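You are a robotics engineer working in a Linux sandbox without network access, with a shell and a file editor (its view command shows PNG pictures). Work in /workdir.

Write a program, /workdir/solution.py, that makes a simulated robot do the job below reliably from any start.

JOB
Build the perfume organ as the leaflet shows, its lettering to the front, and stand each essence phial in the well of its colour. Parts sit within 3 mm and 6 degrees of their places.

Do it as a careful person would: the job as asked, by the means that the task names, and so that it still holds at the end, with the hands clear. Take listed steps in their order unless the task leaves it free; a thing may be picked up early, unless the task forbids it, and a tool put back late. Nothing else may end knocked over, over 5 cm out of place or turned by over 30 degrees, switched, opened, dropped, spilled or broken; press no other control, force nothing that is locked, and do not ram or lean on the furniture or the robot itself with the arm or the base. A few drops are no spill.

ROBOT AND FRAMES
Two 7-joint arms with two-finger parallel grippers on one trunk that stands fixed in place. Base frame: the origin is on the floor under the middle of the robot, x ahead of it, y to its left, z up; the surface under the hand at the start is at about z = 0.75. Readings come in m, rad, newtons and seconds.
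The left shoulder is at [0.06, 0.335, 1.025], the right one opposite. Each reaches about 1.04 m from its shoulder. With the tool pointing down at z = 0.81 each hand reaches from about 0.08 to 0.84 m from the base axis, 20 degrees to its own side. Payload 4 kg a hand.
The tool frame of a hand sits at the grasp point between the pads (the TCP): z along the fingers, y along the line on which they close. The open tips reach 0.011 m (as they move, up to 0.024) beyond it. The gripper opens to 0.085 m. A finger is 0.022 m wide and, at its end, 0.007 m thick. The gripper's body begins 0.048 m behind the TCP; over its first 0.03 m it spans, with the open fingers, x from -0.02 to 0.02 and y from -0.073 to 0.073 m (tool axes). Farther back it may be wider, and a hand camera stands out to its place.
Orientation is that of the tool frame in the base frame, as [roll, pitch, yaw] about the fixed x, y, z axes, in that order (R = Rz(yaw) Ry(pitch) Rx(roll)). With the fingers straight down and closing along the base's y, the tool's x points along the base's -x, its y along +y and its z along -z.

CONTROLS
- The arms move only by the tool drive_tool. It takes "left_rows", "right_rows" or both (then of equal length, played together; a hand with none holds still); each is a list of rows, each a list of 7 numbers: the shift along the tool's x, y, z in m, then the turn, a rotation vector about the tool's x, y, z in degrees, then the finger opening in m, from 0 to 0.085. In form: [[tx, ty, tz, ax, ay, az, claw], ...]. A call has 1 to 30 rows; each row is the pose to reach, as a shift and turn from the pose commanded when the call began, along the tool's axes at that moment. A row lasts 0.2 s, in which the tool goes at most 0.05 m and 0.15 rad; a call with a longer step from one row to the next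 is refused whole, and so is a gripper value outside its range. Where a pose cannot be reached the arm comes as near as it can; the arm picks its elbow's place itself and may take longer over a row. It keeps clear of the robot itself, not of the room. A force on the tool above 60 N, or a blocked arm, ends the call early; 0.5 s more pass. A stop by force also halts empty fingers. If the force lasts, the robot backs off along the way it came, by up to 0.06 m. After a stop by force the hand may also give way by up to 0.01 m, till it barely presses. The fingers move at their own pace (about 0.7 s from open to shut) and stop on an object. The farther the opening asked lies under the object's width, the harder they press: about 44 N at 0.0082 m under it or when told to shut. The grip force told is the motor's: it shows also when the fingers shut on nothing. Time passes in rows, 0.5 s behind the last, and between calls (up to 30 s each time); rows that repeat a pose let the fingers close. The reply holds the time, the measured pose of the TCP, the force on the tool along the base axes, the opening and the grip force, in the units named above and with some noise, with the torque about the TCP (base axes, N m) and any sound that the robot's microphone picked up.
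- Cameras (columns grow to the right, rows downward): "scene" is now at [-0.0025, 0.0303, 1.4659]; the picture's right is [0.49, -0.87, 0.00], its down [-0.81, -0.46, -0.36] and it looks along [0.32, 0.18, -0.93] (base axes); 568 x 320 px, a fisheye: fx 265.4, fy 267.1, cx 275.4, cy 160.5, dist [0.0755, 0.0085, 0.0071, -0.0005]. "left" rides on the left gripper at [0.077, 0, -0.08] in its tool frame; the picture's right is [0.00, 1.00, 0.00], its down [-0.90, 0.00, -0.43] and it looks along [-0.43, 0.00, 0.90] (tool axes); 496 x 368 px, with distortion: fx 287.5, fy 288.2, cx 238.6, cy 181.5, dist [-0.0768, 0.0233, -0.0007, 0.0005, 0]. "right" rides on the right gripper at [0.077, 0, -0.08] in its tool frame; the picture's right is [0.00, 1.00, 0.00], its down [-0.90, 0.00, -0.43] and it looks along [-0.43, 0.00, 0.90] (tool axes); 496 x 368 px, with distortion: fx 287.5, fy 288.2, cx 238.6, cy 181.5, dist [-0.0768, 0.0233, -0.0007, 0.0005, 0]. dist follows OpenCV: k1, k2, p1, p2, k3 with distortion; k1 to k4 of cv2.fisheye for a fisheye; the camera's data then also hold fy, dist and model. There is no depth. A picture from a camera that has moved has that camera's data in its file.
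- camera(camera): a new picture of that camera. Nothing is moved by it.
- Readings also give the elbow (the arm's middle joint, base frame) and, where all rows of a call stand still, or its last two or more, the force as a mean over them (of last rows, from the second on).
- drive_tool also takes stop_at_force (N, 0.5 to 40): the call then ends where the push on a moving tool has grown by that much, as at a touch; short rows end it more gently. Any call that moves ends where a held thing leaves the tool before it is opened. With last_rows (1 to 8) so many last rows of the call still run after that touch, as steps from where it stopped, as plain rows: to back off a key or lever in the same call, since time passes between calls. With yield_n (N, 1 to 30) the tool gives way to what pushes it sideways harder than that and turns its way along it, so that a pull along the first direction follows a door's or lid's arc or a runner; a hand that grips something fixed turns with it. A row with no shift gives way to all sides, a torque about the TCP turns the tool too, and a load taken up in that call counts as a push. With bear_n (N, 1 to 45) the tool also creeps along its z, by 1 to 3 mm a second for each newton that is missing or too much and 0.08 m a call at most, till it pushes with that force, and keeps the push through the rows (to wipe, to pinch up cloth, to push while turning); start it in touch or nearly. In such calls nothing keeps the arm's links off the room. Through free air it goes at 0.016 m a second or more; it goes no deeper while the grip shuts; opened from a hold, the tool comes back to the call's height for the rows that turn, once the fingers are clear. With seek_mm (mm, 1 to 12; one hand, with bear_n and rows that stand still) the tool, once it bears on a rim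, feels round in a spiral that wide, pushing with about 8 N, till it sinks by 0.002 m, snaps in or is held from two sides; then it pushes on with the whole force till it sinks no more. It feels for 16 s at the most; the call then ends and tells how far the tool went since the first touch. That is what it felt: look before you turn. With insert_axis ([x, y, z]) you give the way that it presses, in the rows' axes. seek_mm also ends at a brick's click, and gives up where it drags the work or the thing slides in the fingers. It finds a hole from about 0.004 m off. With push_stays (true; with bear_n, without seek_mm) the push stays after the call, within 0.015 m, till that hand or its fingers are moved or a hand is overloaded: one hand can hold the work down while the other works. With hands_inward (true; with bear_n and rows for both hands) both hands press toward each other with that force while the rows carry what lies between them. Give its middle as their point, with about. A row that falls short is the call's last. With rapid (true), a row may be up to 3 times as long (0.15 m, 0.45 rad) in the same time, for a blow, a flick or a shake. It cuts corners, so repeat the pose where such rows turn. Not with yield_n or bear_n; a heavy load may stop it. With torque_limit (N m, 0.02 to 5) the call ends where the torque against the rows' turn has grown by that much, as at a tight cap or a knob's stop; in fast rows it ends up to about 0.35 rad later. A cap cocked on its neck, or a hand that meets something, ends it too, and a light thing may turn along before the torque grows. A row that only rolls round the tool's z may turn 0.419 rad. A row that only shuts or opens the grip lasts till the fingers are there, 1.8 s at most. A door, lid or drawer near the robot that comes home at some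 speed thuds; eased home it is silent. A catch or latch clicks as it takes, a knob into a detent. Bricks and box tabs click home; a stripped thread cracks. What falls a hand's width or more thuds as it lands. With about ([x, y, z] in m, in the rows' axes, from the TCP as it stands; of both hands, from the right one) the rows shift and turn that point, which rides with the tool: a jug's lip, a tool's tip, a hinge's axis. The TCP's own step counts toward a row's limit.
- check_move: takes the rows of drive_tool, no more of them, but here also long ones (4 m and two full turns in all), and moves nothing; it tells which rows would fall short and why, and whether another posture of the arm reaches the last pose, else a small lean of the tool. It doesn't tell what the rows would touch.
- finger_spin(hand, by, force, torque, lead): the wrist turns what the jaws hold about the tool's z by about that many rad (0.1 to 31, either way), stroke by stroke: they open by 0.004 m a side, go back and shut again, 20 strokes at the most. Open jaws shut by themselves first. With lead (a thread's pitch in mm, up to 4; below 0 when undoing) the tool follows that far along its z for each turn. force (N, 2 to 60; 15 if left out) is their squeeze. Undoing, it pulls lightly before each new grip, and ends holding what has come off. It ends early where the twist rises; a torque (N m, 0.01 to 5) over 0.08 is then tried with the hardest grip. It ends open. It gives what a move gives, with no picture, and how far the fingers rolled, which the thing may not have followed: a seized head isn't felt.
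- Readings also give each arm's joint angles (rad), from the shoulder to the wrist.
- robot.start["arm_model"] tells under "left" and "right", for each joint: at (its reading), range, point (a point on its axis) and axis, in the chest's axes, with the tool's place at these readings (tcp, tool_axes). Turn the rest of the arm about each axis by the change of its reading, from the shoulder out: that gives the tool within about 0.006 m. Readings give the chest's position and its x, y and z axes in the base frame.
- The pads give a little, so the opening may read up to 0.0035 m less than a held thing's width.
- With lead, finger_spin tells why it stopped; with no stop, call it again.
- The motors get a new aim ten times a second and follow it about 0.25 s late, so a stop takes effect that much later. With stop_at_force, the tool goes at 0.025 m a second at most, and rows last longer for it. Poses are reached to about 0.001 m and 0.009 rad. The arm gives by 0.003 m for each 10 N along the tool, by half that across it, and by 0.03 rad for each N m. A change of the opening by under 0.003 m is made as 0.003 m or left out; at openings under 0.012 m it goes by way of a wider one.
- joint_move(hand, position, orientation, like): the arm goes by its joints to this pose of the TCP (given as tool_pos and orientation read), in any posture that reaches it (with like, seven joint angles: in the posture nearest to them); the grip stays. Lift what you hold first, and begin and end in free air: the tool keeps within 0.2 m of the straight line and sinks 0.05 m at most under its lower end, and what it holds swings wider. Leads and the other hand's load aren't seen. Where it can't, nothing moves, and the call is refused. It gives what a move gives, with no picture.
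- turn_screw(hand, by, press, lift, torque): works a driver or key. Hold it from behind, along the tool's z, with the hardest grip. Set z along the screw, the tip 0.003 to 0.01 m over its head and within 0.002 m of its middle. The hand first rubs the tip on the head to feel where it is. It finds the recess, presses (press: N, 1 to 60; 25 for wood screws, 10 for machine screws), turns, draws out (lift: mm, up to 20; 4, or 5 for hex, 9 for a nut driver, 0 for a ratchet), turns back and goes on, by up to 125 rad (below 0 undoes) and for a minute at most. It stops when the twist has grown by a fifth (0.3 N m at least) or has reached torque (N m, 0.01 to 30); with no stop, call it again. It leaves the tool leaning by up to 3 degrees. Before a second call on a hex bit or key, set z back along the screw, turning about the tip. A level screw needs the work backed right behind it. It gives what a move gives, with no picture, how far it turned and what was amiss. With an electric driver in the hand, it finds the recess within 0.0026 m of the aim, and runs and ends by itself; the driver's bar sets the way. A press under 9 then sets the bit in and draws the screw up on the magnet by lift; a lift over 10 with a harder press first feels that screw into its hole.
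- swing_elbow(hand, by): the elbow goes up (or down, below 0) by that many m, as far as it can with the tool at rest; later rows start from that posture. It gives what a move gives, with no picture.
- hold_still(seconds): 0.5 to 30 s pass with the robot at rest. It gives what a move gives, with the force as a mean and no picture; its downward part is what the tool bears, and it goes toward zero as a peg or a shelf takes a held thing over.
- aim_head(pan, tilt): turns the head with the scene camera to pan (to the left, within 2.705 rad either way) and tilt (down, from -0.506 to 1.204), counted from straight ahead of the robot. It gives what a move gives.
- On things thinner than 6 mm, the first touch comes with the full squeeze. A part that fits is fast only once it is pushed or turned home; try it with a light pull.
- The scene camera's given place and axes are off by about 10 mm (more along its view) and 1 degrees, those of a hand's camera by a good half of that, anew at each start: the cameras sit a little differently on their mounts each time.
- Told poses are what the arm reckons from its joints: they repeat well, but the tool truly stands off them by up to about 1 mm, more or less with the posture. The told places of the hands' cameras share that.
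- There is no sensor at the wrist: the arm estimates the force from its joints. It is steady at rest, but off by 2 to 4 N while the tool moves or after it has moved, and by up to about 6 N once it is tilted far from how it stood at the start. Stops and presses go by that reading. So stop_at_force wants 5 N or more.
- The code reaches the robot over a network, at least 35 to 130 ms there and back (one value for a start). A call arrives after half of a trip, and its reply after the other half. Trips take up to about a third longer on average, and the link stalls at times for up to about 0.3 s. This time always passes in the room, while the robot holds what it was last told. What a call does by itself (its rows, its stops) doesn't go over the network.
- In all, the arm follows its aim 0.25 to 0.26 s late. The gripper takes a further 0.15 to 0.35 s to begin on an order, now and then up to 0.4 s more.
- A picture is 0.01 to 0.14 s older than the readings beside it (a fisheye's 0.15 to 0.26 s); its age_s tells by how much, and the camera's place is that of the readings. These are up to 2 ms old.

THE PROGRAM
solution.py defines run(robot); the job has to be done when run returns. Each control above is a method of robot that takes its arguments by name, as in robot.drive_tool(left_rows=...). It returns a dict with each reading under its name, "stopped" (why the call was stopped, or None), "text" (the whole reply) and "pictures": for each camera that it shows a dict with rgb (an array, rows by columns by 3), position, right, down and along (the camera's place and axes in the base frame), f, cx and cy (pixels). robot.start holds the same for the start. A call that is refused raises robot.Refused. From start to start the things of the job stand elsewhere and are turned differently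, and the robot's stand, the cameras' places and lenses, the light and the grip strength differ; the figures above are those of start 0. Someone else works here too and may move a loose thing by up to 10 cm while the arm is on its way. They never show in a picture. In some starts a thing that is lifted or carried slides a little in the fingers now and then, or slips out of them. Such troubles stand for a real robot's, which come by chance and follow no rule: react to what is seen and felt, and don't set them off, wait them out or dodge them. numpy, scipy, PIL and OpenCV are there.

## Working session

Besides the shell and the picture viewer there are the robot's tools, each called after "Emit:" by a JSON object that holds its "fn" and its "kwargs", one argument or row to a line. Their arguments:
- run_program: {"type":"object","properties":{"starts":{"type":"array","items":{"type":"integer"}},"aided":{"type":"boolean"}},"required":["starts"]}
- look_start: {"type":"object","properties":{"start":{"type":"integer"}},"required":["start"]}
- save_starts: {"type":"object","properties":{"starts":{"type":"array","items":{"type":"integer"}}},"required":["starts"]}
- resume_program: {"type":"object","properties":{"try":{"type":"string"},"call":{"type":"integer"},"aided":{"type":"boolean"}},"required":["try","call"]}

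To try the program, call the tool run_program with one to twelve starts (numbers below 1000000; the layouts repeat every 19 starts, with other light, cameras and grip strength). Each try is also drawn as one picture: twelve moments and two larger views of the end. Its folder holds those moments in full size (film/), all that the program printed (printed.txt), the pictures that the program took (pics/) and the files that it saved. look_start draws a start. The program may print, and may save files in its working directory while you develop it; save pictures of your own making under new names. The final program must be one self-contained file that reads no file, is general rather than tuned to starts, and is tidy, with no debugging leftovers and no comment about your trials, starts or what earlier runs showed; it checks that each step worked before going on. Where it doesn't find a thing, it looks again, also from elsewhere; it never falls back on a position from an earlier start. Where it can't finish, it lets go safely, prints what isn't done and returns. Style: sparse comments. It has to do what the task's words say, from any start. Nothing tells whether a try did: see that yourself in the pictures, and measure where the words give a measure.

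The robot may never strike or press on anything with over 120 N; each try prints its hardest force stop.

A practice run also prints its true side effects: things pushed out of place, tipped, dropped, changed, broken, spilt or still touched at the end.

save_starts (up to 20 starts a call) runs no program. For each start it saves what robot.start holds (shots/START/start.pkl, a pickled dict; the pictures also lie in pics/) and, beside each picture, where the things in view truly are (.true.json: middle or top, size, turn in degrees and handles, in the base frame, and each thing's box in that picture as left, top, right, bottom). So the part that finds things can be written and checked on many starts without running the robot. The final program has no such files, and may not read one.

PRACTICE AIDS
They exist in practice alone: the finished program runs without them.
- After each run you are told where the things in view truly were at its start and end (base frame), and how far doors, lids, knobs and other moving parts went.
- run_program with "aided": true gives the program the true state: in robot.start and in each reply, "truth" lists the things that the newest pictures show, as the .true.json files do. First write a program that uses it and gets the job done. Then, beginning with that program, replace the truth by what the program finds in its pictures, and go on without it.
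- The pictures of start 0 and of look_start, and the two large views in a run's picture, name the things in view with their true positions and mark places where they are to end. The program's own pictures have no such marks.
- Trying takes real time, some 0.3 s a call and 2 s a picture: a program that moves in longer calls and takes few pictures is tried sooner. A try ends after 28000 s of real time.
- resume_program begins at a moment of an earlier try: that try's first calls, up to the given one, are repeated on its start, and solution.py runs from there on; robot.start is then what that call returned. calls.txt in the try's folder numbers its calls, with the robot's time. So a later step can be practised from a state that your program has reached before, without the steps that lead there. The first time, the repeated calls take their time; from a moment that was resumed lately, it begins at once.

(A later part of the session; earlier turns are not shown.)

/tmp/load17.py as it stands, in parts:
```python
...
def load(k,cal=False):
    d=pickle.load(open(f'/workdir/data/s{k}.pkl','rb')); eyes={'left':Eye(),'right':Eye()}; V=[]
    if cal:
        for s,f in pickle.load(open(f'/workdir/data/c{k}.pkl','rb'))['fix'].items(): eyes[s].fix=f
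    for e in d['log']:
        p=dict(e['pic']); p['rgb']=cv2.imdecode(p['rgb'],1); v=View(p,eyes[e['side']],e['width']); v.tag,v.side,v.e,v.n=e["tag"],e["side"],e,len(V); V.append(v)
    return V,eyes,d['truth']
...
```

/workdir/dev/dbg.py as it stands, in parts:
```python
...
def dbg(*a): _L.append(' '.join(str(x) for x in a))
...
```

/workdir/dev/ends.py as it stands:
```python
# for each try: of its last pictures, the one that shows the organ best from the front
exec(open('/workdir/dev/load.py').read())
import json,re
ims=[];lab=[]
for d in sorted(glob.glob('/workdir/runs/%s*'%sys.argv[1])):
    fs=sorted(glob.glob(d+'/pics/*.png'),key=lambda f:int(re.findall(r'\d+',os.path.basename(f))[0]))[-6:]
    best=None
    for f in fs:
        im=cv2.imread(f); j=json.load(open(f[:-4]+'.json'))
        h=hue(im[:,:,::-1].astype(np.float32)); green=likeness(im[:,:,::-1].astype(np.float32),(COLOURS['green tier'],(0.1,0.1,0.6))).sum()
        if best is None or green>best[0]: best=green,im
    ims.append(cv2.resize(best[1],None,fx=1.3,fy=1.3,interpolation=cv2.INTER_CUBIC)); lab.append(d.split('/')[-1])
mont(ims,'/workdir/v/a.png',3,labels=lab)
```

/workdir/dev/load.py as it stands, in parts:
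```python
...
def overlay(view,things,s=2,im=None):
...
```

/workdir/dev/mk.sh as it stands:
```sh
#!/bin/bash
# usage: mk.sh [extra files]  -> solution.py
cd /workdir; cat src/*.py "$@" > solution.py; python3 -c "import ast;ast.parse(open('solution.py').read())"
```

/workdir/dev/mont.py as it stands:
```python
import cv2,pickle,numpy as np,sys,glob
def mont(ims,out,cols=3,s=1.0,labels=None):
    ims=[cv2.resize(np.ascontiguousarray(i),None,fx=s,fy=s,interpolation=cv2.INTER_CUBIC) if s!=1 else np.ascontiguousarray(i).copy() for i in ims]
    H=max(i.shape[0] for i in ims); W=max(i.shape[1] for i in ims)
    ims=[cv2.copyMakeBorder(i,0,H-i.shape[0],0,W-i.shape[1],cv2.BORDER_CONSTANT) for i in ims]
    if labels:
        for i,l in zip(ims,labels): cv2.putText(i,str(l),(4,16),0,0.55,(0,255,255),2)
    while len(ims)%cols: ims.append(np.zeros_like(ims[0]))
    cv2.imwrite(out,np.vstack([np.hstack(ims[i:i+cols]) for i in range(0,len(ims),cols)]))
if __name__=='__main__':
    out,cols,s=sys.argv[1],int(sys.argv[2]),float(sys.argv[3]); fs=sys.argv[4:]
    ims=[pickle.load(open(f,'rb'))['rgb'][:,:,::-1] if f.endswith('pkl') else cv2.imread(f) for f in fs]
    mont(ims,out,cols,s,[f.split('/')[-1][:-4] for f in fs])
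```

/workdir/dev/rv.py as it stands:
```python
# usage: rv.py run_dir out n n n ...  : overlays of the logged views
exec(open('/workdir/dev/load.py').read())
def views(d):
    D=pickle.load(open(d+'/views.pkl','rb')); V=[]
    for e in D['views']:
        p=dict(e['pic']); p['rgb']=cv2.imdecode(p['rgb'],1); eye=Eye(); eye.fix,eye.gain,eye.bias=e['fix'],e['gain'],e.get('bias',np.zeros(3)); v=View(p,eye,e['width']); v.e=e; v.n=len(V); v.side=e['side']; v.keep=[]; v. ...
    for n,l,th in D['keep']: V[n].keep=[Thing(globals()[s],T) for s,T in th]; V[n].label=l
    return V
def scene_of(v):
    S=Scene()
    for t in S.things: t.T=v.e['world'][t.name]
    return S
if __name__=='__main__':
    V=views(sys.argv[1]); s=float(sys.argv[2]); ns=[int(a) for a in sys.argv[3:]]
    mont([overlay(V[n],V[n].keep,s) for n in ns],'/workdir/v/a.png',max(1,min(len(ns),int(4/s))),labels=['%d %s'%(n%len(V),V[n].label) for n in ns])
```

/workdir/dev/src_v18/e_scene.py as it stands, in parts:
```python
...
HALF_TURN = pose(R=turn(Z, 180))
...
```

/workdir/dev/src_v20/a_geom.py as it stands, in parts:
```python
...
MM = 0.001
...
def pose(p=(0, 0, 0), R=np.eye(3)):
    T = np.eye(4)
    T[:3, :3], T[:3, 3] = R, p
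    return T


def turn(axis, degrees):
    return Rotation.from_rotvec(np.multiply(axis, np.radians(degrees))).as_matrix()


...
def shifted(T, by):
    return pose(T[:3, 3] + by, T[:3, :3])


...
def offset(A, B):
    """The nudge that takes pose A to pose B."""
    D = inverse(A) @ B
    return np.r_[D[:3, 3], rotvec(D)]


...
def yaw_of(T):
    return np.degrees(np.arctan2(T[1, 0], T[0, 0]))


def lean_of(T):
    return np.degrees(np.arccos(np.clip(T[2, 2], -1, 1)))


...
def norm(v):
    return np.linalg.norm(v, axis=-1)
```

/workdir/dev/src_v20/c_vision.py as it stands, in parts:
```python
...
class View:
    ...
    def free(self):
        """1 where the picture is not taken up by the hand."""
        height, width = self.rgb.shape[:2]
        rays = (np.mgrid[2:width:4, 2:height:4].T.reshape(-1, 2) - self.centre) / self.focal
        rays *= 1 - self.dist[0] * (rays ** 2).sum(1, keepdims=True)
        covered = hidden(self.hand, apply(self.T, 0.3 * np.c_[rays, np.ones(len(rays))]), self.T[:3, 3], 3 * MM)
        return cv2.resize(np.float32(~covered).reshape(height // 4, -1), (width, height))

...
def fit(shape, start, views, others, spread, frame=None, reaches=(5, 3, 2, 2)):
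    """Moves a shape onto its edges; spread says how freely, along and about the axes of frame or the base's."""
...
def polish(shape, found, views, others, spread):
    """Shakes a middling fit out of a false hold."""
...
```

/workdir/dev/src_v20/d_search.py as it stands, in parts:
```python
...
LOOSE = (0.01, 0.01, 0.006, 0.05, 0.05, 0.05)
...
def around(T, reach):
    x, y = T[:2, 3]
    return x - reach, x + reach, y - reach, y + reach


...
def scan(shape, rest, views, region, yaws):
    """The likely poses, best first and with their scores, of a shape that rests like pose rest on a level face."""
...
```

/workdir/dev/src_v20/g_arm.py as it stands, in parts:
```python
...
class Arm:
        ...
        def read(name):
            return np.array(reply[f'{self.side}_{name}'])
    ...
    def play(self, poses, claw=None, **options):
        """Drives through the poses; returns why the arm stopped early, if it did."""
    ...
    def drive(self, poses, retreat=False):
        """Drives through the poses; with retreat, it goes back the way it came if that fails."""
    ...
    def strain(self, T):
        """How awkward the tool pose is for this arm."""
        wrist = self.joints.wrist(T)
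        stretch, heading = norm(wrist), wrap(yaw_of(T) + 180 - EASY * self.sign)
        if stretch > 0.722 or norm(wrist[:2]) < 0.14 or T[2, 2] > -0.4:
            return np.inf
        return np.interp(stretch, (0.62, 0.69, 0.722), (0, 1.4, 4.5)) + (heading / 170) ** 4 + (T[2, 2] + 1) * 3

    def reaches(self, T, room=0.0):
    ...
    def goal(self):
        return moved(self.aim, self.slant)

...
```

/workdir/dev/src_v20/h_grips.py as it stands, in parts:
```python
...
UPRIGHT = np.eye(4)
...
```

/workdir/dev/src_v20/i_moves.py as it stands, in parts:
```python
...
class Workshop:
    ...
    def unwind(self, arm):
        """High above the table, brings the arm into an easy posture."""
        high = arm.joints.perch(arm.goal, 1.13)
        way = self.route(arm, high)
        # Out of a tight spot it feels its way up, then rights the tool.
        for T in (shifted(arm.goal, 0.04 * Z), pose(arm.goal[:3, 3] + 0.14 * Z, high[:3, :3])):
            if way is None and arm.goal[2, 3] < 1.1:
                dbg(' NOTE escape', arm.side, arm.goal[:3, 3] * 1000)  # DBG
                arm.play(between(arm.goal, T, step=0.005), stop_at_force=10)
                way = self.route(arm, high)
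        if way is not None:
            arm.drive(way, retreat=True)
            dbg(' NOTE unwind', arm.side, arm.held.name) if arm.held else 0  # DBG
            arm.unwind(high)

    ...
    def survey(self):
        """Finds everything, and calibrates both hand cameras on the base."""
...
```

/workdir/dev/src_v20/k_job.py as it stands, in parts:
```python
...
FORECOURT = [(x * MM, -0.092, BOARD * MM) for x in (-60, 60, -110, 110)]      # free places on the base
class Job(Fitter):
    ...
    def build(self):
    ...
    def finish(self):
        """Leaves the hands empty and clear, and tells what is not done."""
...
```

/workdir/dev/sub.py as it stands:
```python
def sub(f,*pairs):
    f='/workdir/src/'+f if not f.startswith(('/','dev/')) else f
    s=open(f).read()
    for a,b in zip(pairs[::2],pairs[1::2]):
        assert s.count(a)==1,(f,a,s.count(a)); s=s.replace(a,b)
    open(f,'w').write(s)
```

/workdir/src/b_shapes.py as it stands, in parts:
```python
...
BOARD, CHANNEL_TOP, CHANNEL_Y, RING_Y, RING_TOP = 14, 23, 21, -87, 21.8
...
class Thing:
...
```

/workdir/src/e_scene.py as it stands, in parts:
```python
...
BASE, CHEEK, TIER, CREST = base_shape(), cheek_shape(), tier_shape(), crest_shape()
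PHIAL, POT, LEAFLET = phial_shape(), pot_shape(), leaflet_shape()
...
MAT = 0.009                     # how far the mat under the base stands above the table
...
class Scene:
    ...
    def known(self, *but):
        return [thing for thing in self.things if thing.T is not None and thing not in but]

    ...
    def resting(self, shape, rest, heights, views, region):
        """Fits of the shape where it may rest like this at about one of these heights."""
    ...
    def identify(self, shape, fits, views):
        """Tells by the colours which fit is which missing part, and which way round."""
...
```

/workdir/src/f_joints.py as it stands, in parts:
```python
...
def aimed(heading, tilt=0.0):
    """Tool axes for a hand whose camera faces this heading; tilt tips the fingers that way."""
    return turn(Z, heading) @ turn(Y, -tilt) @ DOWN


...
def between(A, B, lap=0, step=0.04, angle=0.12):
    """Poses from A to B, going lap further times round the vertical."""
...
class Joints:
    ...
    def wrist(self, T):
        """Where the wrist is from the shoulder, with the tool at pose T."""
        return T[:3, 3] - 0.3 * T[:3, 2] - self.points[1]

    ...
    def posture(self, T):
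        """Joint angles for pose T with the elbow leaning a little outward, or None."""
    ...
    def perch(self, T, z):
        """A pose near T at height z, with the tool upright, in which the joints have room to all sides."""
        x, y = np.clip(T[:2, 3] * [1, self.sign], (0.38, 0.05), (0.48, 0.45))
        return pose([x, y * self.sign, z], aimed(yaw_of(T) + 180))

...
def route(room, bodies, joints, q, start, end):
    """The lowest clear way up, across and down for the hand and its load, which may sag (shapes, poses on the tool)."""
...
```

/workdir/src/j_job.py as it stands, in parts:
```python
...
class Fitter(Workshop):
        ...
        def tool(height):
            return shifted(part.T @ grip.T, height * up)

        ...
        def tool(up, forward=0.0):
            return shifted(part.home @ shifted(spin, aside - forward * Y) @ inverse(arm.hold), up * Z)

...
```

```bash
cd /workdir && cat dev/load.py; cat > dev/t_l1.py <<'EOF'
exec(open('/workdir/dev/rv.py').read().split("if __name__")[0])
V=views('/workdir/runs/040_start121'); vs=V[102:108]
S=scene_of(V[102]); teal=[t for t in S.things if t.name=='teal phial'][0]; print(teal.T)
for v in vs: print(v.n,v.side,v.T[:3,3])
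reg=around(pose([0.357,0.319,0]),0.22)
for rest in PHIAL.rests[1:]:
    print('rest',lean_of(rest))
    hits=scan(PHIAL,shifted(rest,(S.level-MAT/2)*Z),vs,reg,range(0,360,6))
    for sc,T in hits[:4]:
        print('%.3f'%sc,Thing(PHIAL,T).middle*1000,T[:3,2])
        for up in (-MAT/2,MAT/2):
            f=fit(PHIAL,shifted(T,up*Z),vs,S.known(),LOOSE); f2=fit(PHIAL,f.T,vs,S.known(),LOOSE); f3=polish(PHIAL,f2,vs,S.known(),LOOSE)
            print('   ',*['| %.2f %d %s %.0f'%(g.support,g.count,Thing(PHIAL,g.T).middle*1000,lean_of(g.T)) for g in (f,f2,f3)])
T=V[160].e['world']['teal phial']
mont([overlay(v,[Thing(PHIAL,T)],1) for v in vs],'/workdir/v/a.png',3)
EOF
python3 dev/t_l1.py
```

```text
import sys,glob,pickle,time,os; sys.path.insert(0,'/workdir/dev')
exec("".join(open(f).read() for f in sorted(glob.glob("/workdir/src/*.py"))))
dbg=lambda *a:None; seen=keep=lambda *a:None
from mont import mont
np.set_printoptions(precision=2,suppress=True,linewidth=170)
STARTS=sorted(int(f.split('/s')[-1][:-4]) for f in glob.glob('/workdir/data/s*.pkl'))
def load(k,cal=False):
    d=pickle.load(open(f'/workdir/data/s{k}.pkl','rb')); eyes={'left':Eye(),'right':Eye()}; V=[]
    if cal:
        for s,f in pickle.load(open(f'/workdir/data/c{k}.pkl','rb'))['fix'].items(): eyes[s].fix=f
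    for e in d['log']:
        p=dict(e['pic']); p['rgb']=cv2.imdecode(p['rgb'],1); v=View(p,eyes[e['side']],e['width']); v.tag,v.side,v.e,v.n=e["tag"],e["side"],e,len(V); V.append(v)
    return V,eyes,d['truth']
def bgr(v): return np.uint8(v.rgb[:,:,::-1]).copy()
def overlay(view,things,s=2,im=None):
    im=cv2.resize(bgr(view),None,fx=s,fy=s,interpolation=cv2.INTER_CUBIC) if im is None else im
    for thing in things:
        if thing.T is None: continue
        m=Matches(view,thing,[t for t in things if t is not thing],2)
        if not len(m.points): continue
        uv=view.project(apply(thing.T,m.points)); e=m.linearise(thing.T)[0]
        for a,w,r in zip(uv,m.weight,e): cv2.circle(im,tuple(int(x) for x in (a+.5)*s*16-8),14,(0,255,0) if w>.5 and abs(r)<.9 else (0,0,255),-1,cv2.LINE_AA,4)
    return im
WOOD_=np.array([118,88,72.])
def loadn(k):
    V,eyes,tr=load(k,True); c=pickle.load(open(f'/workdir/data/c{k}.pkl','rb'))
    P=np.array([[x,y,14] for x in range(-90,91,10) for y in range(-60,101,10)])*MM
    for s in ('right','left'):
        cs=np.array([c_ for c_ in (v.colour(apply(c['base'][s],P)) for v in V if v.side==s) if c_ is not None]); eyes[s].gain=WOOD_/np.median(cs,0)
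    return V,eyes,tr,c
def world(k):
    S=Scene(); w=pickle.load(open(f'/workdir/data/w{k}.pkl','rb'))
    for p in S.things: p.T=w[p.name]
    return S
None
102 left [0.24 0.27 1.02]
103 left [0.32 0.2  1.03]
104 left [0.4  0.2  1.02]
105 left [0.47 0.28 1.02]
106 left [0.47 0.36 1.02]
107 left [0.31 0.43 1.02]
rest 89.99999999999999
0.353 [320.9 319.  767. ] [ 1. -0.  0.]
    | 0.44 462 [322.67 318.84 764.36] 86 | 0.46 466 [322.86 318.69 763.77] 85 | 0.46 466 [322.86 318.69 763.77] 85
    | 0.46 423 [322.17 319.5  765.38] 89 | 0.47 458 [322.73 318.82 764.08] 86 | 0.47 458 [322.73 318.82 764.08] 86
0.342 [333.1 319.  767. ] [-1.  0.  0.]
    | 0.57 444 [334.22 319.49 760.93] 86 | 0.57 444 [334.24 319.49 760.86] 85 | 0.78 432 [326.87 319.45 762.  ] 88
    | 0.48 446 [333.48 318.42 767.22] 88 | 0.55 443 [333.98 319.3  762.25] 86 | 0.77 430 [326.89 319.46 762.02] 88
0.322 [353.4 319.  767. ] [ 1. -0.  0.]
    | 0.45 444 [351.51 319.87 757.98] 99 | 0.44 428 [351.28 320.18 757.29] 100 | 0.44 428 [351.28 320.18 757.29] 100
    | 0.39 438 [353.63 319.37 763.08] 89 | 0.43 444 [351.62 320.03 758.3 ] 98 | 0.46 422 [345.23 320.12 758.04] 105
0.320 [325.6 319.  767. ] [-1.  0.  0.]
    | 0.74 425 [327.15 319.39 762.33] 90 | 0.74 425 [327.18 319.4  762.39] 91 | 0.74 425 [327.18 319.4  762.39] 91
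    | 0.74 409 [327.35 319.4  762.64] 92 | 0.74 421 [327.23 319.4  762.46] 91 | 0.74 421 [327.23 319.4  762.46] 91
rest 21.999999999999996
0.354 [454.09 179.62 785.24] [-0.19 -0.32  0.93]
    | 0.00 0 [454.09 179.62 780.74] 22 | 0.00 0 [454.09 179.62 780.74] 22 | 0.00 0 [454.09 179.62 780.74] 22
    | 0.44 58 [454.01 181.1  787.45] 23 | 0.50 34 [455.43 180.79 785.45] 23 | 0.50 34 [455.43 180.79 785.45] 23
0.344 [454.09 168.38 785.24] [-0.19  0.32  0.93]
    | 0.00 0 [454.09 168.38 780.74] 22 | 0.00 0 [454.09 168.38 780.74] 22 | 0.00 0 [454.09 168.38 780.74] 22
    | 0.47 87 [453.67 169.9  788.84] 22 | 0.40 77 [453.11 170.51 787.88] 21 | 0.56 72 [452.51 171.42 787.43] 21
0.324 [450.63 180.73 785.24] [ 0.04 -0.37  0.93]
    | 0.00 0 [450.63 180.73 780.74] 22 | 0.00 0 [450.63 180.73 780.74] 22 | 0.00 0 [450.63 180.73 780.74] 22
    | 0.53 54 [447.76 186.01 789.46] 22 | 0.39 98 [448.   185.63 789.87] 22 | 0.57 44 [447.16 187.6  788.83] 22
0.303 [448.9  168.89 785.24] [0.15 0.34 0.93]
    | 0.00 0 [448.9  168.89 780.74] 22 | 0.00 0 [448.9  168.89 780.74] 22 | 0.00 0 [448.9  168.89 780.74] 22
    | 0.33 89 [449.07 168.64 788.05] 22 | 0.28 68 [449.12 167.88 786.82] 22 | 0.28 68 [449.12 167.88 786.82] 22
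rest 45.00000000000001
0.242 [394.7  109.22 783.21] [0.61 0.35 0.71]
    | 0.48 226 [395.49 111.51 782.79] 44 | 0.51 232 [396.53 113.31 786.07] 44 | 0.51 232 [396.53 113.31 786.07] 44
    | 0.50 224 [396.7  110.41 787.86] 43 | 0.50 224 [396.84 110.77 787.88] 42 | 0.50 224 [396.84 110.77 787.88] 42
0.226 [419.3  109.22 783.21] [-0.61  0.35  0.71]
    | 0.37 173 [417.91 107.26 779.14] 46 | 0.45 170 [417.54 106.11 779.05] 48 | 0.80 25 [418.11  91.94 768.9 ] 51
    | 0.38 180 [419.53 111.2  790.26] 45 | 0.38 180 [419.37 111.02 790.61] 45 | 0.49 189 [419.88 113.2  787.6 ] 45
0.222 [407.   133.56 783.21] [ 0.   -0.71  0.71]
    | 0.29 179 [408.16 134.41 781.37] 48 | 0.31 196 [409.37 136.26 784.34] 49 | 0.31 196 [409.37 136.26 784.34] 49
    | 0.34 216 [407.16 131.25 785.75] 42 | 0.37 215 [407.09 131.16 785.34] 41 | 0.44 215 [405.92 133.74 785.26] 38
0.220 [410.25 131.51 783.21] [-0.15 -0.69  0.71]
    | 0.37 214 [410.58 131.67 781.29] 42 | 0.36 220 [410.3  132.32 782.35] 40 | 0.43 210 [408.8  132.93 783.29] 42
    | 0.26 239 [410.11 132.18 789.01] 41 | 0.32 231 [410.71 132.06 789.3 ] 39 | 0.32 231 [410.71 132.06 789.3 ] 39
rest 68.00000000000001
0.240 [381.15 101.8  776.62] [0.92 0.1  0.37]
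    | 0.44 112 [382.67  99.75 771.28] 65 | 0.51 111 [383.22 100.01 770.55] 62 | 0.55 111 [383.35 100.25 770.5 ] 61
    | 0.39 123 [381.43  98.41 775.5 ] 71 | 0.42 122 [381.6   98.39 775.43] 71 | 0.42 122 [381.6   98.39 775.43] 71
0.210 [404.2  124.85 776.62] [-0.1  -0.92  0.37]
    | 0.45 59 [400.99 126.08 772.36] 68 | 0.50 69 [400.96 127.74 773.22] 67 | 0.50 69 [400.96 127.74 773.22] 67
    | 0.23 218 [404.21 127.06 782.63] 70 | 0.26 211 [404.29 127.08 782.33] 71 | 0.26 211 [404.29 127.08 782.33] 71
0.208 [332.85 316.2  776.62] [-0.92 -0.1   0.37]
    | 0.42 453 [332.6  317.73 768.63] 68 | 0.45 456 [332.43 318.54 767.43] 69 | 0.77 439 [326.79 319.43 761.94] 87
    | 0.33 450 [332.38 316.74 778.16] 62 | 0.36 476 [332.29 317.   774.63] 60 | 0.36 476 [332.29 317.   774.63] 60
0.206 [416.48  90.6  776.62] [ 0.85 -0.38  0.37]
    | 0.35 4 [420.51  91.21 772.34] 68 | 0.28 9 [420.74  91.17 772.39] 68 | 0.28 9 [420.74  91.17 772.39] 68
    | 0.17 31 [420.56  87.75 782.31] 68 | 0.46 49 [418.23  93.99 784.73] 66 | 0.46 49 [418.23  93.99 784.73] 66
rest 115.0
0.247 [330.95 316.74 775.44] [-0.9   0.09 -0.42]
    | 0.56 356 [329.63 317.89 767.63] 110 | 0.59 380 [329.   318.7  765.95] 104 | 0.78 389 [327.48 319.39 762.72] 92
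    | 0.40 354 [332.17 316.98 775.39] 121 | 0.43 354 [330.61 317.48 772.7 ] 121 | 0.51 356 [330.32 316.41 771.2 ] 119
0.243 [399.5  107.81 775.44] [ 0.   -0.91 -0.42]
    | 0.25 74 [395.57 107.17 772.55] 115 | 0.29 73 [395.58 105.02 773.41] 114 | 0.29 73 [395.58 105.02 773.41] 114
    | 0.42 98 [400.72 105.86 780.45] 114 | 0.40 99 [401.06 105.89 780.48] 114 | 0.43 97 [401.14 105.66 780.09] 114
0.241 [401.55 100.88 775.44] [-0.19 -0.89 -0.42]
    | 0.32 65 [401.    99.02 767.39] 115 | 0.32 63 [401.32  98.1  765.74] 115 | 0.32 63 [401.32  98.1  765.74] 115
    | 0.41 78 [400.45  98.59 777.9 ] 115 | 0.45 75 [400.45  97.68 777.34] 115 | 0.57 61 [399.36  92.56 779.01] 115
0.231 [403.45 101.26 775.44] [-0.9  -0.09 -0.42]
    | 0.41 10 [409.58 100.38 774.67] 115 | 0.31 10 [409.49 100.22 774.82] 114 | 0.31 10 [409.49 100.22 774.82] 114
    | 0.48 28 [405.   100.47 777.01] 116 | 0.51 29 [404.77 101.55 777.17] 116 | 0.51 29 [404.77 101.55 777.17] 116
```

```bash
cd /workdir && cat > dev/t_w2.py <<'EOF'
import pickle,glob,numpy as np
for p in sorted(glob.glob('runs/0[234]*/views.pkl')):
    try: d=pickle.load(open(p,'rb'))
    except Exception as e: continue
    out=[]
    for n,v in enumerate(d['views']):
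        if 'told' not in v: continue
        s=1 if v['side']=='left' else -1
        w=v['told'][:3,3]-0.3*v['told'][:3,2]; r=np.hypot(w[0]-0.057,w[1]+s*0.335)
        if r<0.19 or (w[0]<0.16 and abs(w[1])<0.3): out.append('%d %s r%.3f w%s %s'%(n,v['side'][0],r,w.round(2),v.get('held')))
    if out: print(p[5:18],len(out),out[:3])
EOF
python3 dev/t_w2.py | cut -c1-230
```

```text
022_start31/v 3 ['155 r r0.242 w[0.14 0.11 1.15] None', '156 r r0.241 w[0.14 0.11 1.13] None', '157 r r0.242 w[0.14 0.11 1.08] None']
023_start57/v 3 ['60 r r0.127 w[0.17 0.28 1.14] None', '61 r r0.127 w[0.17 0.28 1.09] None', '62 r r0.126 w[0.17 0.28 1.07] None']
023_start59/v 3 ['61 r r0.140 w[0.18 0.26 1.13] None', '62 r r0.140 w[0.18 0.26 1.09] None', '63 r r0.141 w[0.18 0.26 1.07] None']
034_start62/v 16 ['299 r r0.246 w[0.13 0.1  0.98] strip pot', '300 r r0.243 w[0.12 0.1  0.96] strip pot', '301 r r0.245 w[0.12 0.1  0.98] strip pot']
035_start71/v 1 ['6 r r0.181 w[0.23 0.27 1.34] None']
035_start74/v 3 ['106 l r0.186 w[ 0.22 -0.24  1.19] None', '107 l r0.187 w[ 0.22 -0.24  1.14] None', '108 l r0.187 w[ 0.22 -0.24  1.12] None']
035_start75/v 3 ['453 r r0.293 w[0.11 0.05 1.1 ] strip pot', '454 r r0.293 w[0.11 0.05 1.08] strip pot', '455 r r0.290 w[0.11 0.05 1.14] None']
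036_start75/v 6 ['176 l r0.183 w[ 0.2  -0.22  1.18] None', '177 l r0.182 w[ 0.2  -0.22  1.14] None', '178 l r0.186 w[ 0.21 -0.22  1.12] None']
036_start97/v 3 ['52 r r0.140 w[0.18 0.26 1.14] None', '53 r r0.141 w[0.18 0.26 1.09] None', '54 r r0.141 w[0.18 0.26 1.07] None']
038_start109/ 1 ['6 r r0.132 w[0.18 0.28 1.36] None']
039_start112/ 3 ['144 l r0.186 w[ 0.22 -0.24  1.19] None', '145 l r0.186 w[ 0.22 -0.24  1.14] None', '146 l r0.189 w[ 0.22 -0.24  1.12] None']
039_start114/ 3 ['95 r r0.126 w[0.17 0.28 1.14] None', '96 r r0.125 w[0.17 0.28 1.09] None', '97 r r0.125 w[0.17 0.28 1.07] None']
039_start116/ 3 ['57 r r0.143 w[0.18 0.26 1.14] None', '58 r r0.143 w[0.18 0.26 1.09] None', '59 r r0.144 w[0.18 0.26 1.07] None']
040_start121/ 1 ['160 r r0.096 w[0.15 0.32 1.11] None']
040_start128/ 1 ['6 r r0.170 w[0.22 0.27 1.34] None']
```

```bash
cd /workdir && cp -r src dev/src_v21 && cat > /tmp/e1.py <<'EOF'
exec(open('/workdir/dev/sub.py').read())
sub('g_arm.py',
'''        if stretch > 0.722 or norm(wrist[:2]) < 0.14 or T[2, 2] > -0.4:
            return np.inf
        return np.interp(stretch, (0.62, 0.69, 0.722), (0, 1.4, 4.5)) + (heading / 170) ** 4 + (T[2, 2] + 1) * 3
''',
'''        beside = norm(wrist[:2] + [0, self.sign * SHOULDERS])        # from the other shoulder
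        if stretch > 0.722 or norm(wrist[:2]) < 0.14 or beside < 0.12 or T[2, 2] > -0.4:
            return np.inf
        return (np.interp(stretch, (0.62, 0.69, 0.722), (0, 1.4, 4.5)) + np.interp(beside, (0.12, 0.17), (1.5, 0))
                + (heading / 170) ** 4 + (T[2, 2] + 1) * 3)
''',
'''            return reply['stopped'] or 'fell short\'''','''            return reply['stopped'] or SHORT''',
'''

class Trouble(Exception):''','''
SHORT = 'it cannot get there'


class Trouble(Exception):''')
sub('f_joints.py','''OPEN = 0.085
''','''OPEN = 0.085
SHOULDERS = 0.67                # how far apart they are
''')
sub('i_moves.py',
'''        if way is not None:
            arm.drive(way, retreat=True)
        return way is not None

    def unwind(self, arm):
        """High above the table, brings the arm into an easy posture."""
        high = arm.joints.perch(arm.goal, 1.13)
        way = self.route(arm, high)
        # Out of a tight spot it feels its way up, then rights the tool.
        for T in (shifted(arm.goal, 0.04 * Z), pose(arm.goal[:3, 3] + 0.14 * Z, high[:3, :3])):
            if way is None and arm.goal[2, 3] < 1.1:
                dbg(' NOTE escape', arm.side, arm.goal[:3, 3] * 1000)  # DBG
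                arm.play(between(arm.goal, T, step=0.005), stop_at_force=10)
                way = self.route(arm, high)
        if way is not None:
            arm.drive(way, retreat=True)
''',
'''        if way is not None:
            self.follow(arm, way)
        return way is not None

    def follow(self, arm, way):
        try:
            arm.drive(way, retreat=True)
        except Trouble as trouble:
            if SHORT in str(trouble):
                self.wriggle(arm, lambda: False)
            raise

    def wriggle(self, arm, free):
        """Out of a tight spot the hand feels its way up, then rights the tool, until it is free."""
        for T in (shifted(arm.goal, 0.04 * Z), pose(arm.goal[:3, 3] + 0.14 * Z, aimed(yaw_of(arm.goal) + 180))):
            if arm.goal[2, 3] < 1.1 and not free():
                dbg(' NOTE escape', arm.side, arm.goal[:3, 3] * 1000)  # DBG
                arm.play(between(arm.goal, T, step=0.005), stop_at_force=10)

    def unwind(self, arm):
        """High above the table, brings the arm into an easy posture."""
        high = arm.joints.perch(arm.goal, 1.13)
        self.wriggle(arm, lambda: self.route(arm, high) is not None)
        way = self.route(arm, high)
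        if way is not None:
            self.follow(arm, way)
''')
sub('e_scene.py','''                         for found in self.resting(shape, rest, ledges, views, around(self.base.T, 0.15))]
            for part, found in self.identify(shape, fits, views).items():
                part.T = found.T
''','''                         for found in self.resting(shape, rest, ledges, views, around(self.base.T, 0.15))]
            for part, found in self.identify(shape, fits, views).items():
                part.T = polish(shape, found, views, self.known(), LOOSE).T
''')
sub('k_job.py','''        spots, rests = list(self.plots), [UPRIGHT, HALF_TURN]
        if base.T is not None and shape is CHEEK:
            spots.append(base.T @ pose(np.array([0, CHANNEL_Y, BOARD]) * MM))
        if not shape.period:
            spots = [T @ pose(x * X) for T in spots for x in (-0.08, 0, 0.08)] + self.spots
            spots += [base.T @ pose(spot) for spot in FORECOURT if base.T is not None]
            rests = [UPRIGHT] + [pose(R=turn(Z, yaw)) @ shape.rests[1] for yaw in (0, 180, 90, 270)]
''','''        # A tier may have overhung the mat's edge; toward the base the mat goes on.
        inward = [(T, offset(T, base.T if base.T is not None else T)[:3]) for T in self.plots]
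        spots, rests = [T @ pose(0.15 * way[1] * Y) for T, way in inward], [UPRIGHT, HALF_TURN]
        if base.T is not None and shape is CHEEK:
            spots.append(base.T @ pose(np.array([0, CHANNEL_Y, BOARD]) * MM))
        if not shape.period:
            spots = [T @ pose(share * way * [1, 1, 0]) for T, way in inward for share in (0.12, 0.3)] + self.spots
            spots += [base.T @ pose(spot) for spot in FORECOURT if base.T is not None]
            rests = [UPRIGHT] + [pose(R=turn(Z, yaw)) @ shape.rests[1] for yaw in (0, 180, 90, 270)]
''',
'''    job = Job(robot)
    try:
        job.survey()
        job.build()
    except Trouble as trouble:
        print(trouble)
    job.finish()
''','''    job = Job(robot)
    for _ in range(2):
        try:
            job.survey()
        except Trouble as trouble:
            print(trouble)
        else:
            job.build()
            break
    job.finish()
''')
EOF
python3 /tmp/e1.py && grep -n "fell short" src/*.py; grep -n "^SHORT" -B3 -A4 src/g_arm.py; cat dev/sub.py; ls dev/state.py; sed -n 1,30p dev/state.py; cat dev/t_plan.py | head -30
```

```text
1-
2:SHORT = 'it cannot get there'
3-
4-
5-class Trouble(Exception):
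6-    """A step did not go as planned; point, if given, is where to look anew."""
def sub(f,*pairs):
    f='/workdir/src/'+f if not f.startswith(('/','dev/')) else f
    s=open(f).read()
    for a,b in zip(pairs[::2],pairs[1::2]):
        assert s.count(a)==1,(f,a,s.count(a)); s=s.replace(a,b)
    open(f,'w').write(s)
dev/state.py
# state.py run call : prints a survey replacement that restores the state of that run at that call
import pickle,sys,numpy as np,re
d,n=sys.argv[1],int(sys.argv[2]); V=pickle.load(open(d+'/views.pkl','rb'))['views']
after=[v for v in V if v['call']>n][0]
cal={l.split()[1]:np.array([float(x) for x in re.findall(r'-?\d+\.\d*',l.split(']')[1])]) for l in open(d+'/log.txt') if l.startswith('cal')}
eyes={s:[(v['fix'].tolist(),v['gain'].tolist()) for v in V if v['side']==s and v['call']>80][0] for s in ('left','right')}
print('\n_W=%r\n_E=%r\n_B=%r'%({k:None if T is None else T.tolist() for k,T in after['world'].items()},eyes,((cal['right']-cal['left'])/2000).tolist()))
print('''def _survey(self):
    for t in self.scene.things: t.T=None if _W[t.name] is None else np.array(_W[t.name])
    for a in self.arms:
        a.eye.fix,a.eye.gain=map(np.array,_E[a.side]); a.correct(np.array(_B)*a.sign); a.claw=a.width; a.look()
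    self.scene.level=self.scene.base.T[2,3]
    self.spots=[]
Workshop.survey=_survey''')
exec(open('dev/load.py').read())
class R_: pass
def tell(S,p,b):
    T=inverse(S.base.T)@b.place@b.grip.T; tilt=np.degrees(np.arcsin(-b.grip.T[2,0]))
    return '%s%s%d@%d/%.0f%s'%(p.name[:2],b.arm.side[0].upper(),round(tilt),round(wrap(yaw_of(T)+180)/30),b.cost,'n' if b.grip.opening-b.grip.width<.01 else '')
if __name__=='__main__':
  for k in [int(a) for a in sys.argv[1:]] or STARTS:
    S=world(k); rb=R_(); rb.start=pickle.load(open(f'shots/{k%19}/start.pkl','rb')); arms=[Arm(rb,'right'),Arm(rb,'left')]; o=[]; t0=time.time()
    for p in S.parts:
        if p.T is None: o.append(p.name+':?'); p.T=p.home; continue
        P=Planner(S,arms,p); b=P.direct(p.home) or P.handed(p.home)
        o.append('+'.join(tell(S,p,x) for x in b) if b else p.name.upper()+':NONE')
        if len(b)>1: print(b[0].place, [x.grip.T[:3,3] for x in b])
        p.T=p.home
    print(k,'%.0fs'%(time.time()-t0),*o,flush=True)
```

```bash
cd /workdir && python3 dev/state.py runs/040_start121 513 > /tmp/st.py && dev/mk.sh dev/dbg.py /tmp/st.py && tail -5 solution.py | cut -c1-150; sed -n 512,516p runs/040_start121/calls.txt | cut -c1-150
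```

```text
    for a in self.arms:
        a.eye.fix,a.eye.gain=map(np.array,_E[a.side]); a.correct(np.array(_B)*a.sign); a.claw=a.width; a.look()
    self.scene.level=self.scene.base.T[2,3]
    self.spots=[]
Workshop.survey=_survey
512 1019.6 s drive_tool
513 1020.8 s drive_tool
514 1020.9 s camera
515 1022.1 s drive_tool
516 1023.7 s drive_tool
```

Emit:
{"fn": "resume_program", "kwargs": {
  "try": "040_start121",
  "call": 513,
  "aided": true
}}

```text
start 121: the program ran to its end; ended at 1245 s after 96 calls; force stops 0; side effects: none; picture: runs/041_start121/film.png
truly, at the start (base frame, m): organ base middle [0.488, 0.1, 0.77], turned -90.0 degrees; stepped cheek middle [0.576, -0.218, 0.845], turned -180.0 degrees; stepped cheek middle [0.628, -0.218, 0.845], turned -180.0 degrees; green tier middle [0.479, 0.39, 0.767], turned -90.0 degrees; brown essence phial middle [0.456, -0.288, 0.788], turned 96.0 degrees; black essence phial middle [0.403, -0.213, 0.788], turned -134.0 degrees; teal essence phial middle [0.519, -0.154, 0.788], turned -43.0 degrees; grey essence phial middle [0.461, -0.095, 0.788], turned -108.0 degrees; pink tier middle [0.555, 0.39, 0.767], turned -90.0 degrees; red essence phial middle [0.403, -0.095, 0.788], turned -160.0 degrees; purple essence phial middle [0.519, -0.272, 0.788], turned -17.0 degrees; pink essence phial middle [0.458, -0.17, 0.788], turned 177.0 degrees; blue essence phial middle [0.403, -0.272, 0.788], turned -121.0 degrees; cream tier middle [0.37, 0.399, 0.767], turned -99.0 degrees; yellow essence phial middle [0.519, -0.213, 0.788], turned -30.0 degrees; green essence phial middle [0.461, -0.213, 0.788], turned -82.0 degrees
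truly, at the end (base frame, m): organ base middle [0.488, 0.1, 0.77], turned -90.0 degrees; stepped cheek middle [0.509, 0.213, 0.859], turned -90.0 degrees; stepped cheek middle [0.509, -0.012, 0.859], turned -90.0 degrees; green tier middle [0.451, 0.101, 0.801], turned -90.0 degrees; brown essence phial middle [0.452, 0.176, 0.826], turned 36.0 degrees; black essence phial middle [0.451, 0.125, 0.826], turned 168.0 degrees; teal essence phial middle [0.451, 0.075, 0.826], turned -172.0 degrees; grey essence phial middle [0.451, 0.026, 0.826], turned 12.0 degrees; pink tier middle [0.499, 0.1, 0.833], turned -90.0 degrees; red essence phial middle [0.499, 0.175, 0.858], turned 55.0 degrees; purple essence phial middle [0.5, 0.126, 0.858], turned -84.0 degrees; pink essence phial middle [0.5, 0.075, 0.858], turned -153.0 degrees; blue essence phial middle [0.499, 0.025, 0.858], turned 33.0 degrees; cream tier middle [0.547, 0.1, 0.865], turned -90.0 degrees; yellow essence phial middle [0.547, 0.175, 0.89], turned 66.0 degrees; green essence phial middle [0.547, 0.126, 0.89], turned 164.0 degrees
the right arm stopped: it cannot get there
the teal phial is not where it was
The perfume organ is built and filled.
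calls 96 sim 1245.1 pics 31 real 160
```

```bash
cd /workdir && grep -n "teal\|TROUBLE\|NOTE\|SOUND\|sweep\|call " runs/041_start121/log.txt | cut -c1-200 | head -40; python3 dev/ends.py 040
```

```text
1:teal phial left 0.6 right 1.3 call 2
2:  NOTE SHORT 3 ['right hand out of reach, approached as far as the arm can: row 2 (row 2: the arm would meet the other arm; short by 0.01 m and 0.0 rad)']
3: NOTE escape right [303.9 318.9 845.9]
4:  NOTE SHORT 5 ['right hand out of reach, approached as far as the arm can: row 8 (row 8: the arm would meet the other arm; short by 0.006 m and 0.0 rad)']
5: NOTE escape right [304.1 319.2 878.5]
6:  NOTE SHORT 6 ['right hand out of reach, approached as far as the arm can: row 3 (row 3: the arm would meet the other arm; short by 0.005 m and 0.017 rad)']
7:TROUBLE 6 ('the right arm stopped: it cannot get there',) None
8:teal phial left 1.0 right 1.6 call 6
10:  confirm teal phial [2] 0.31 0.20 146 hue 0.2 [ 1.1  0.2 -0.7  0.   0.5  7.4]
11:TROUBLE 13 ('the teal phial is not where it was',) None
13:  found teal phial 0.81 hue 0.0 lean 90 [356.  319.3 762.1]
14:  found teal phial 0.81 hue 0.0 lean 90 [356.  319.3 762.1]
15:teal phial left 1.0 right 1.6 call 25
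16:  confirm teal phial [9] 0.82 0.78 146 hue 0.4 [ 0.1  0.1 -0.6  0.   1.5  8.5]
17:  confirm teal phial [10] 0.79 0.78 142 hue 0.6 [ 0.3  0.1 -0.2 -0.   1.6 -0.6]
18:  confirm teal phial [11] 0.81 0.78 136 hue 0.8 [ 0.6 -0.  -0.1 -0.   2.5 -2.9]
21:  confirm teal phial [13] 0.96 0.93 49 hue 0.9 [-0.6 -0.9  0.2  0.4  0.1 10.7]
22:  confirm teal phial [14] 0.95 0.94 65 hue 2.6 [-0.3 -0.1  0.2  0.6 -0.3 -4.3]
23:  confirm teal phial [15] 0.81 0.77 74 hue 2.5 [ 0.4  0.1  0.1  0.7 -0.4 -8. ]
30:  confirm teal phial [18] 1.00 1.00 54 hue 0.0 [ 0.3 -0.6 -0.3  0.1  0.2 -0. ]
31:strip pot right 3.4 call 60
42:look over call 79
56:  confirm teal phial [25, 26, 27, 28, 29, 30] 0.85 0.82 347 hue 0.4 [-0.2  0.  -0.6  0.8 -0.4 -0.2]
```

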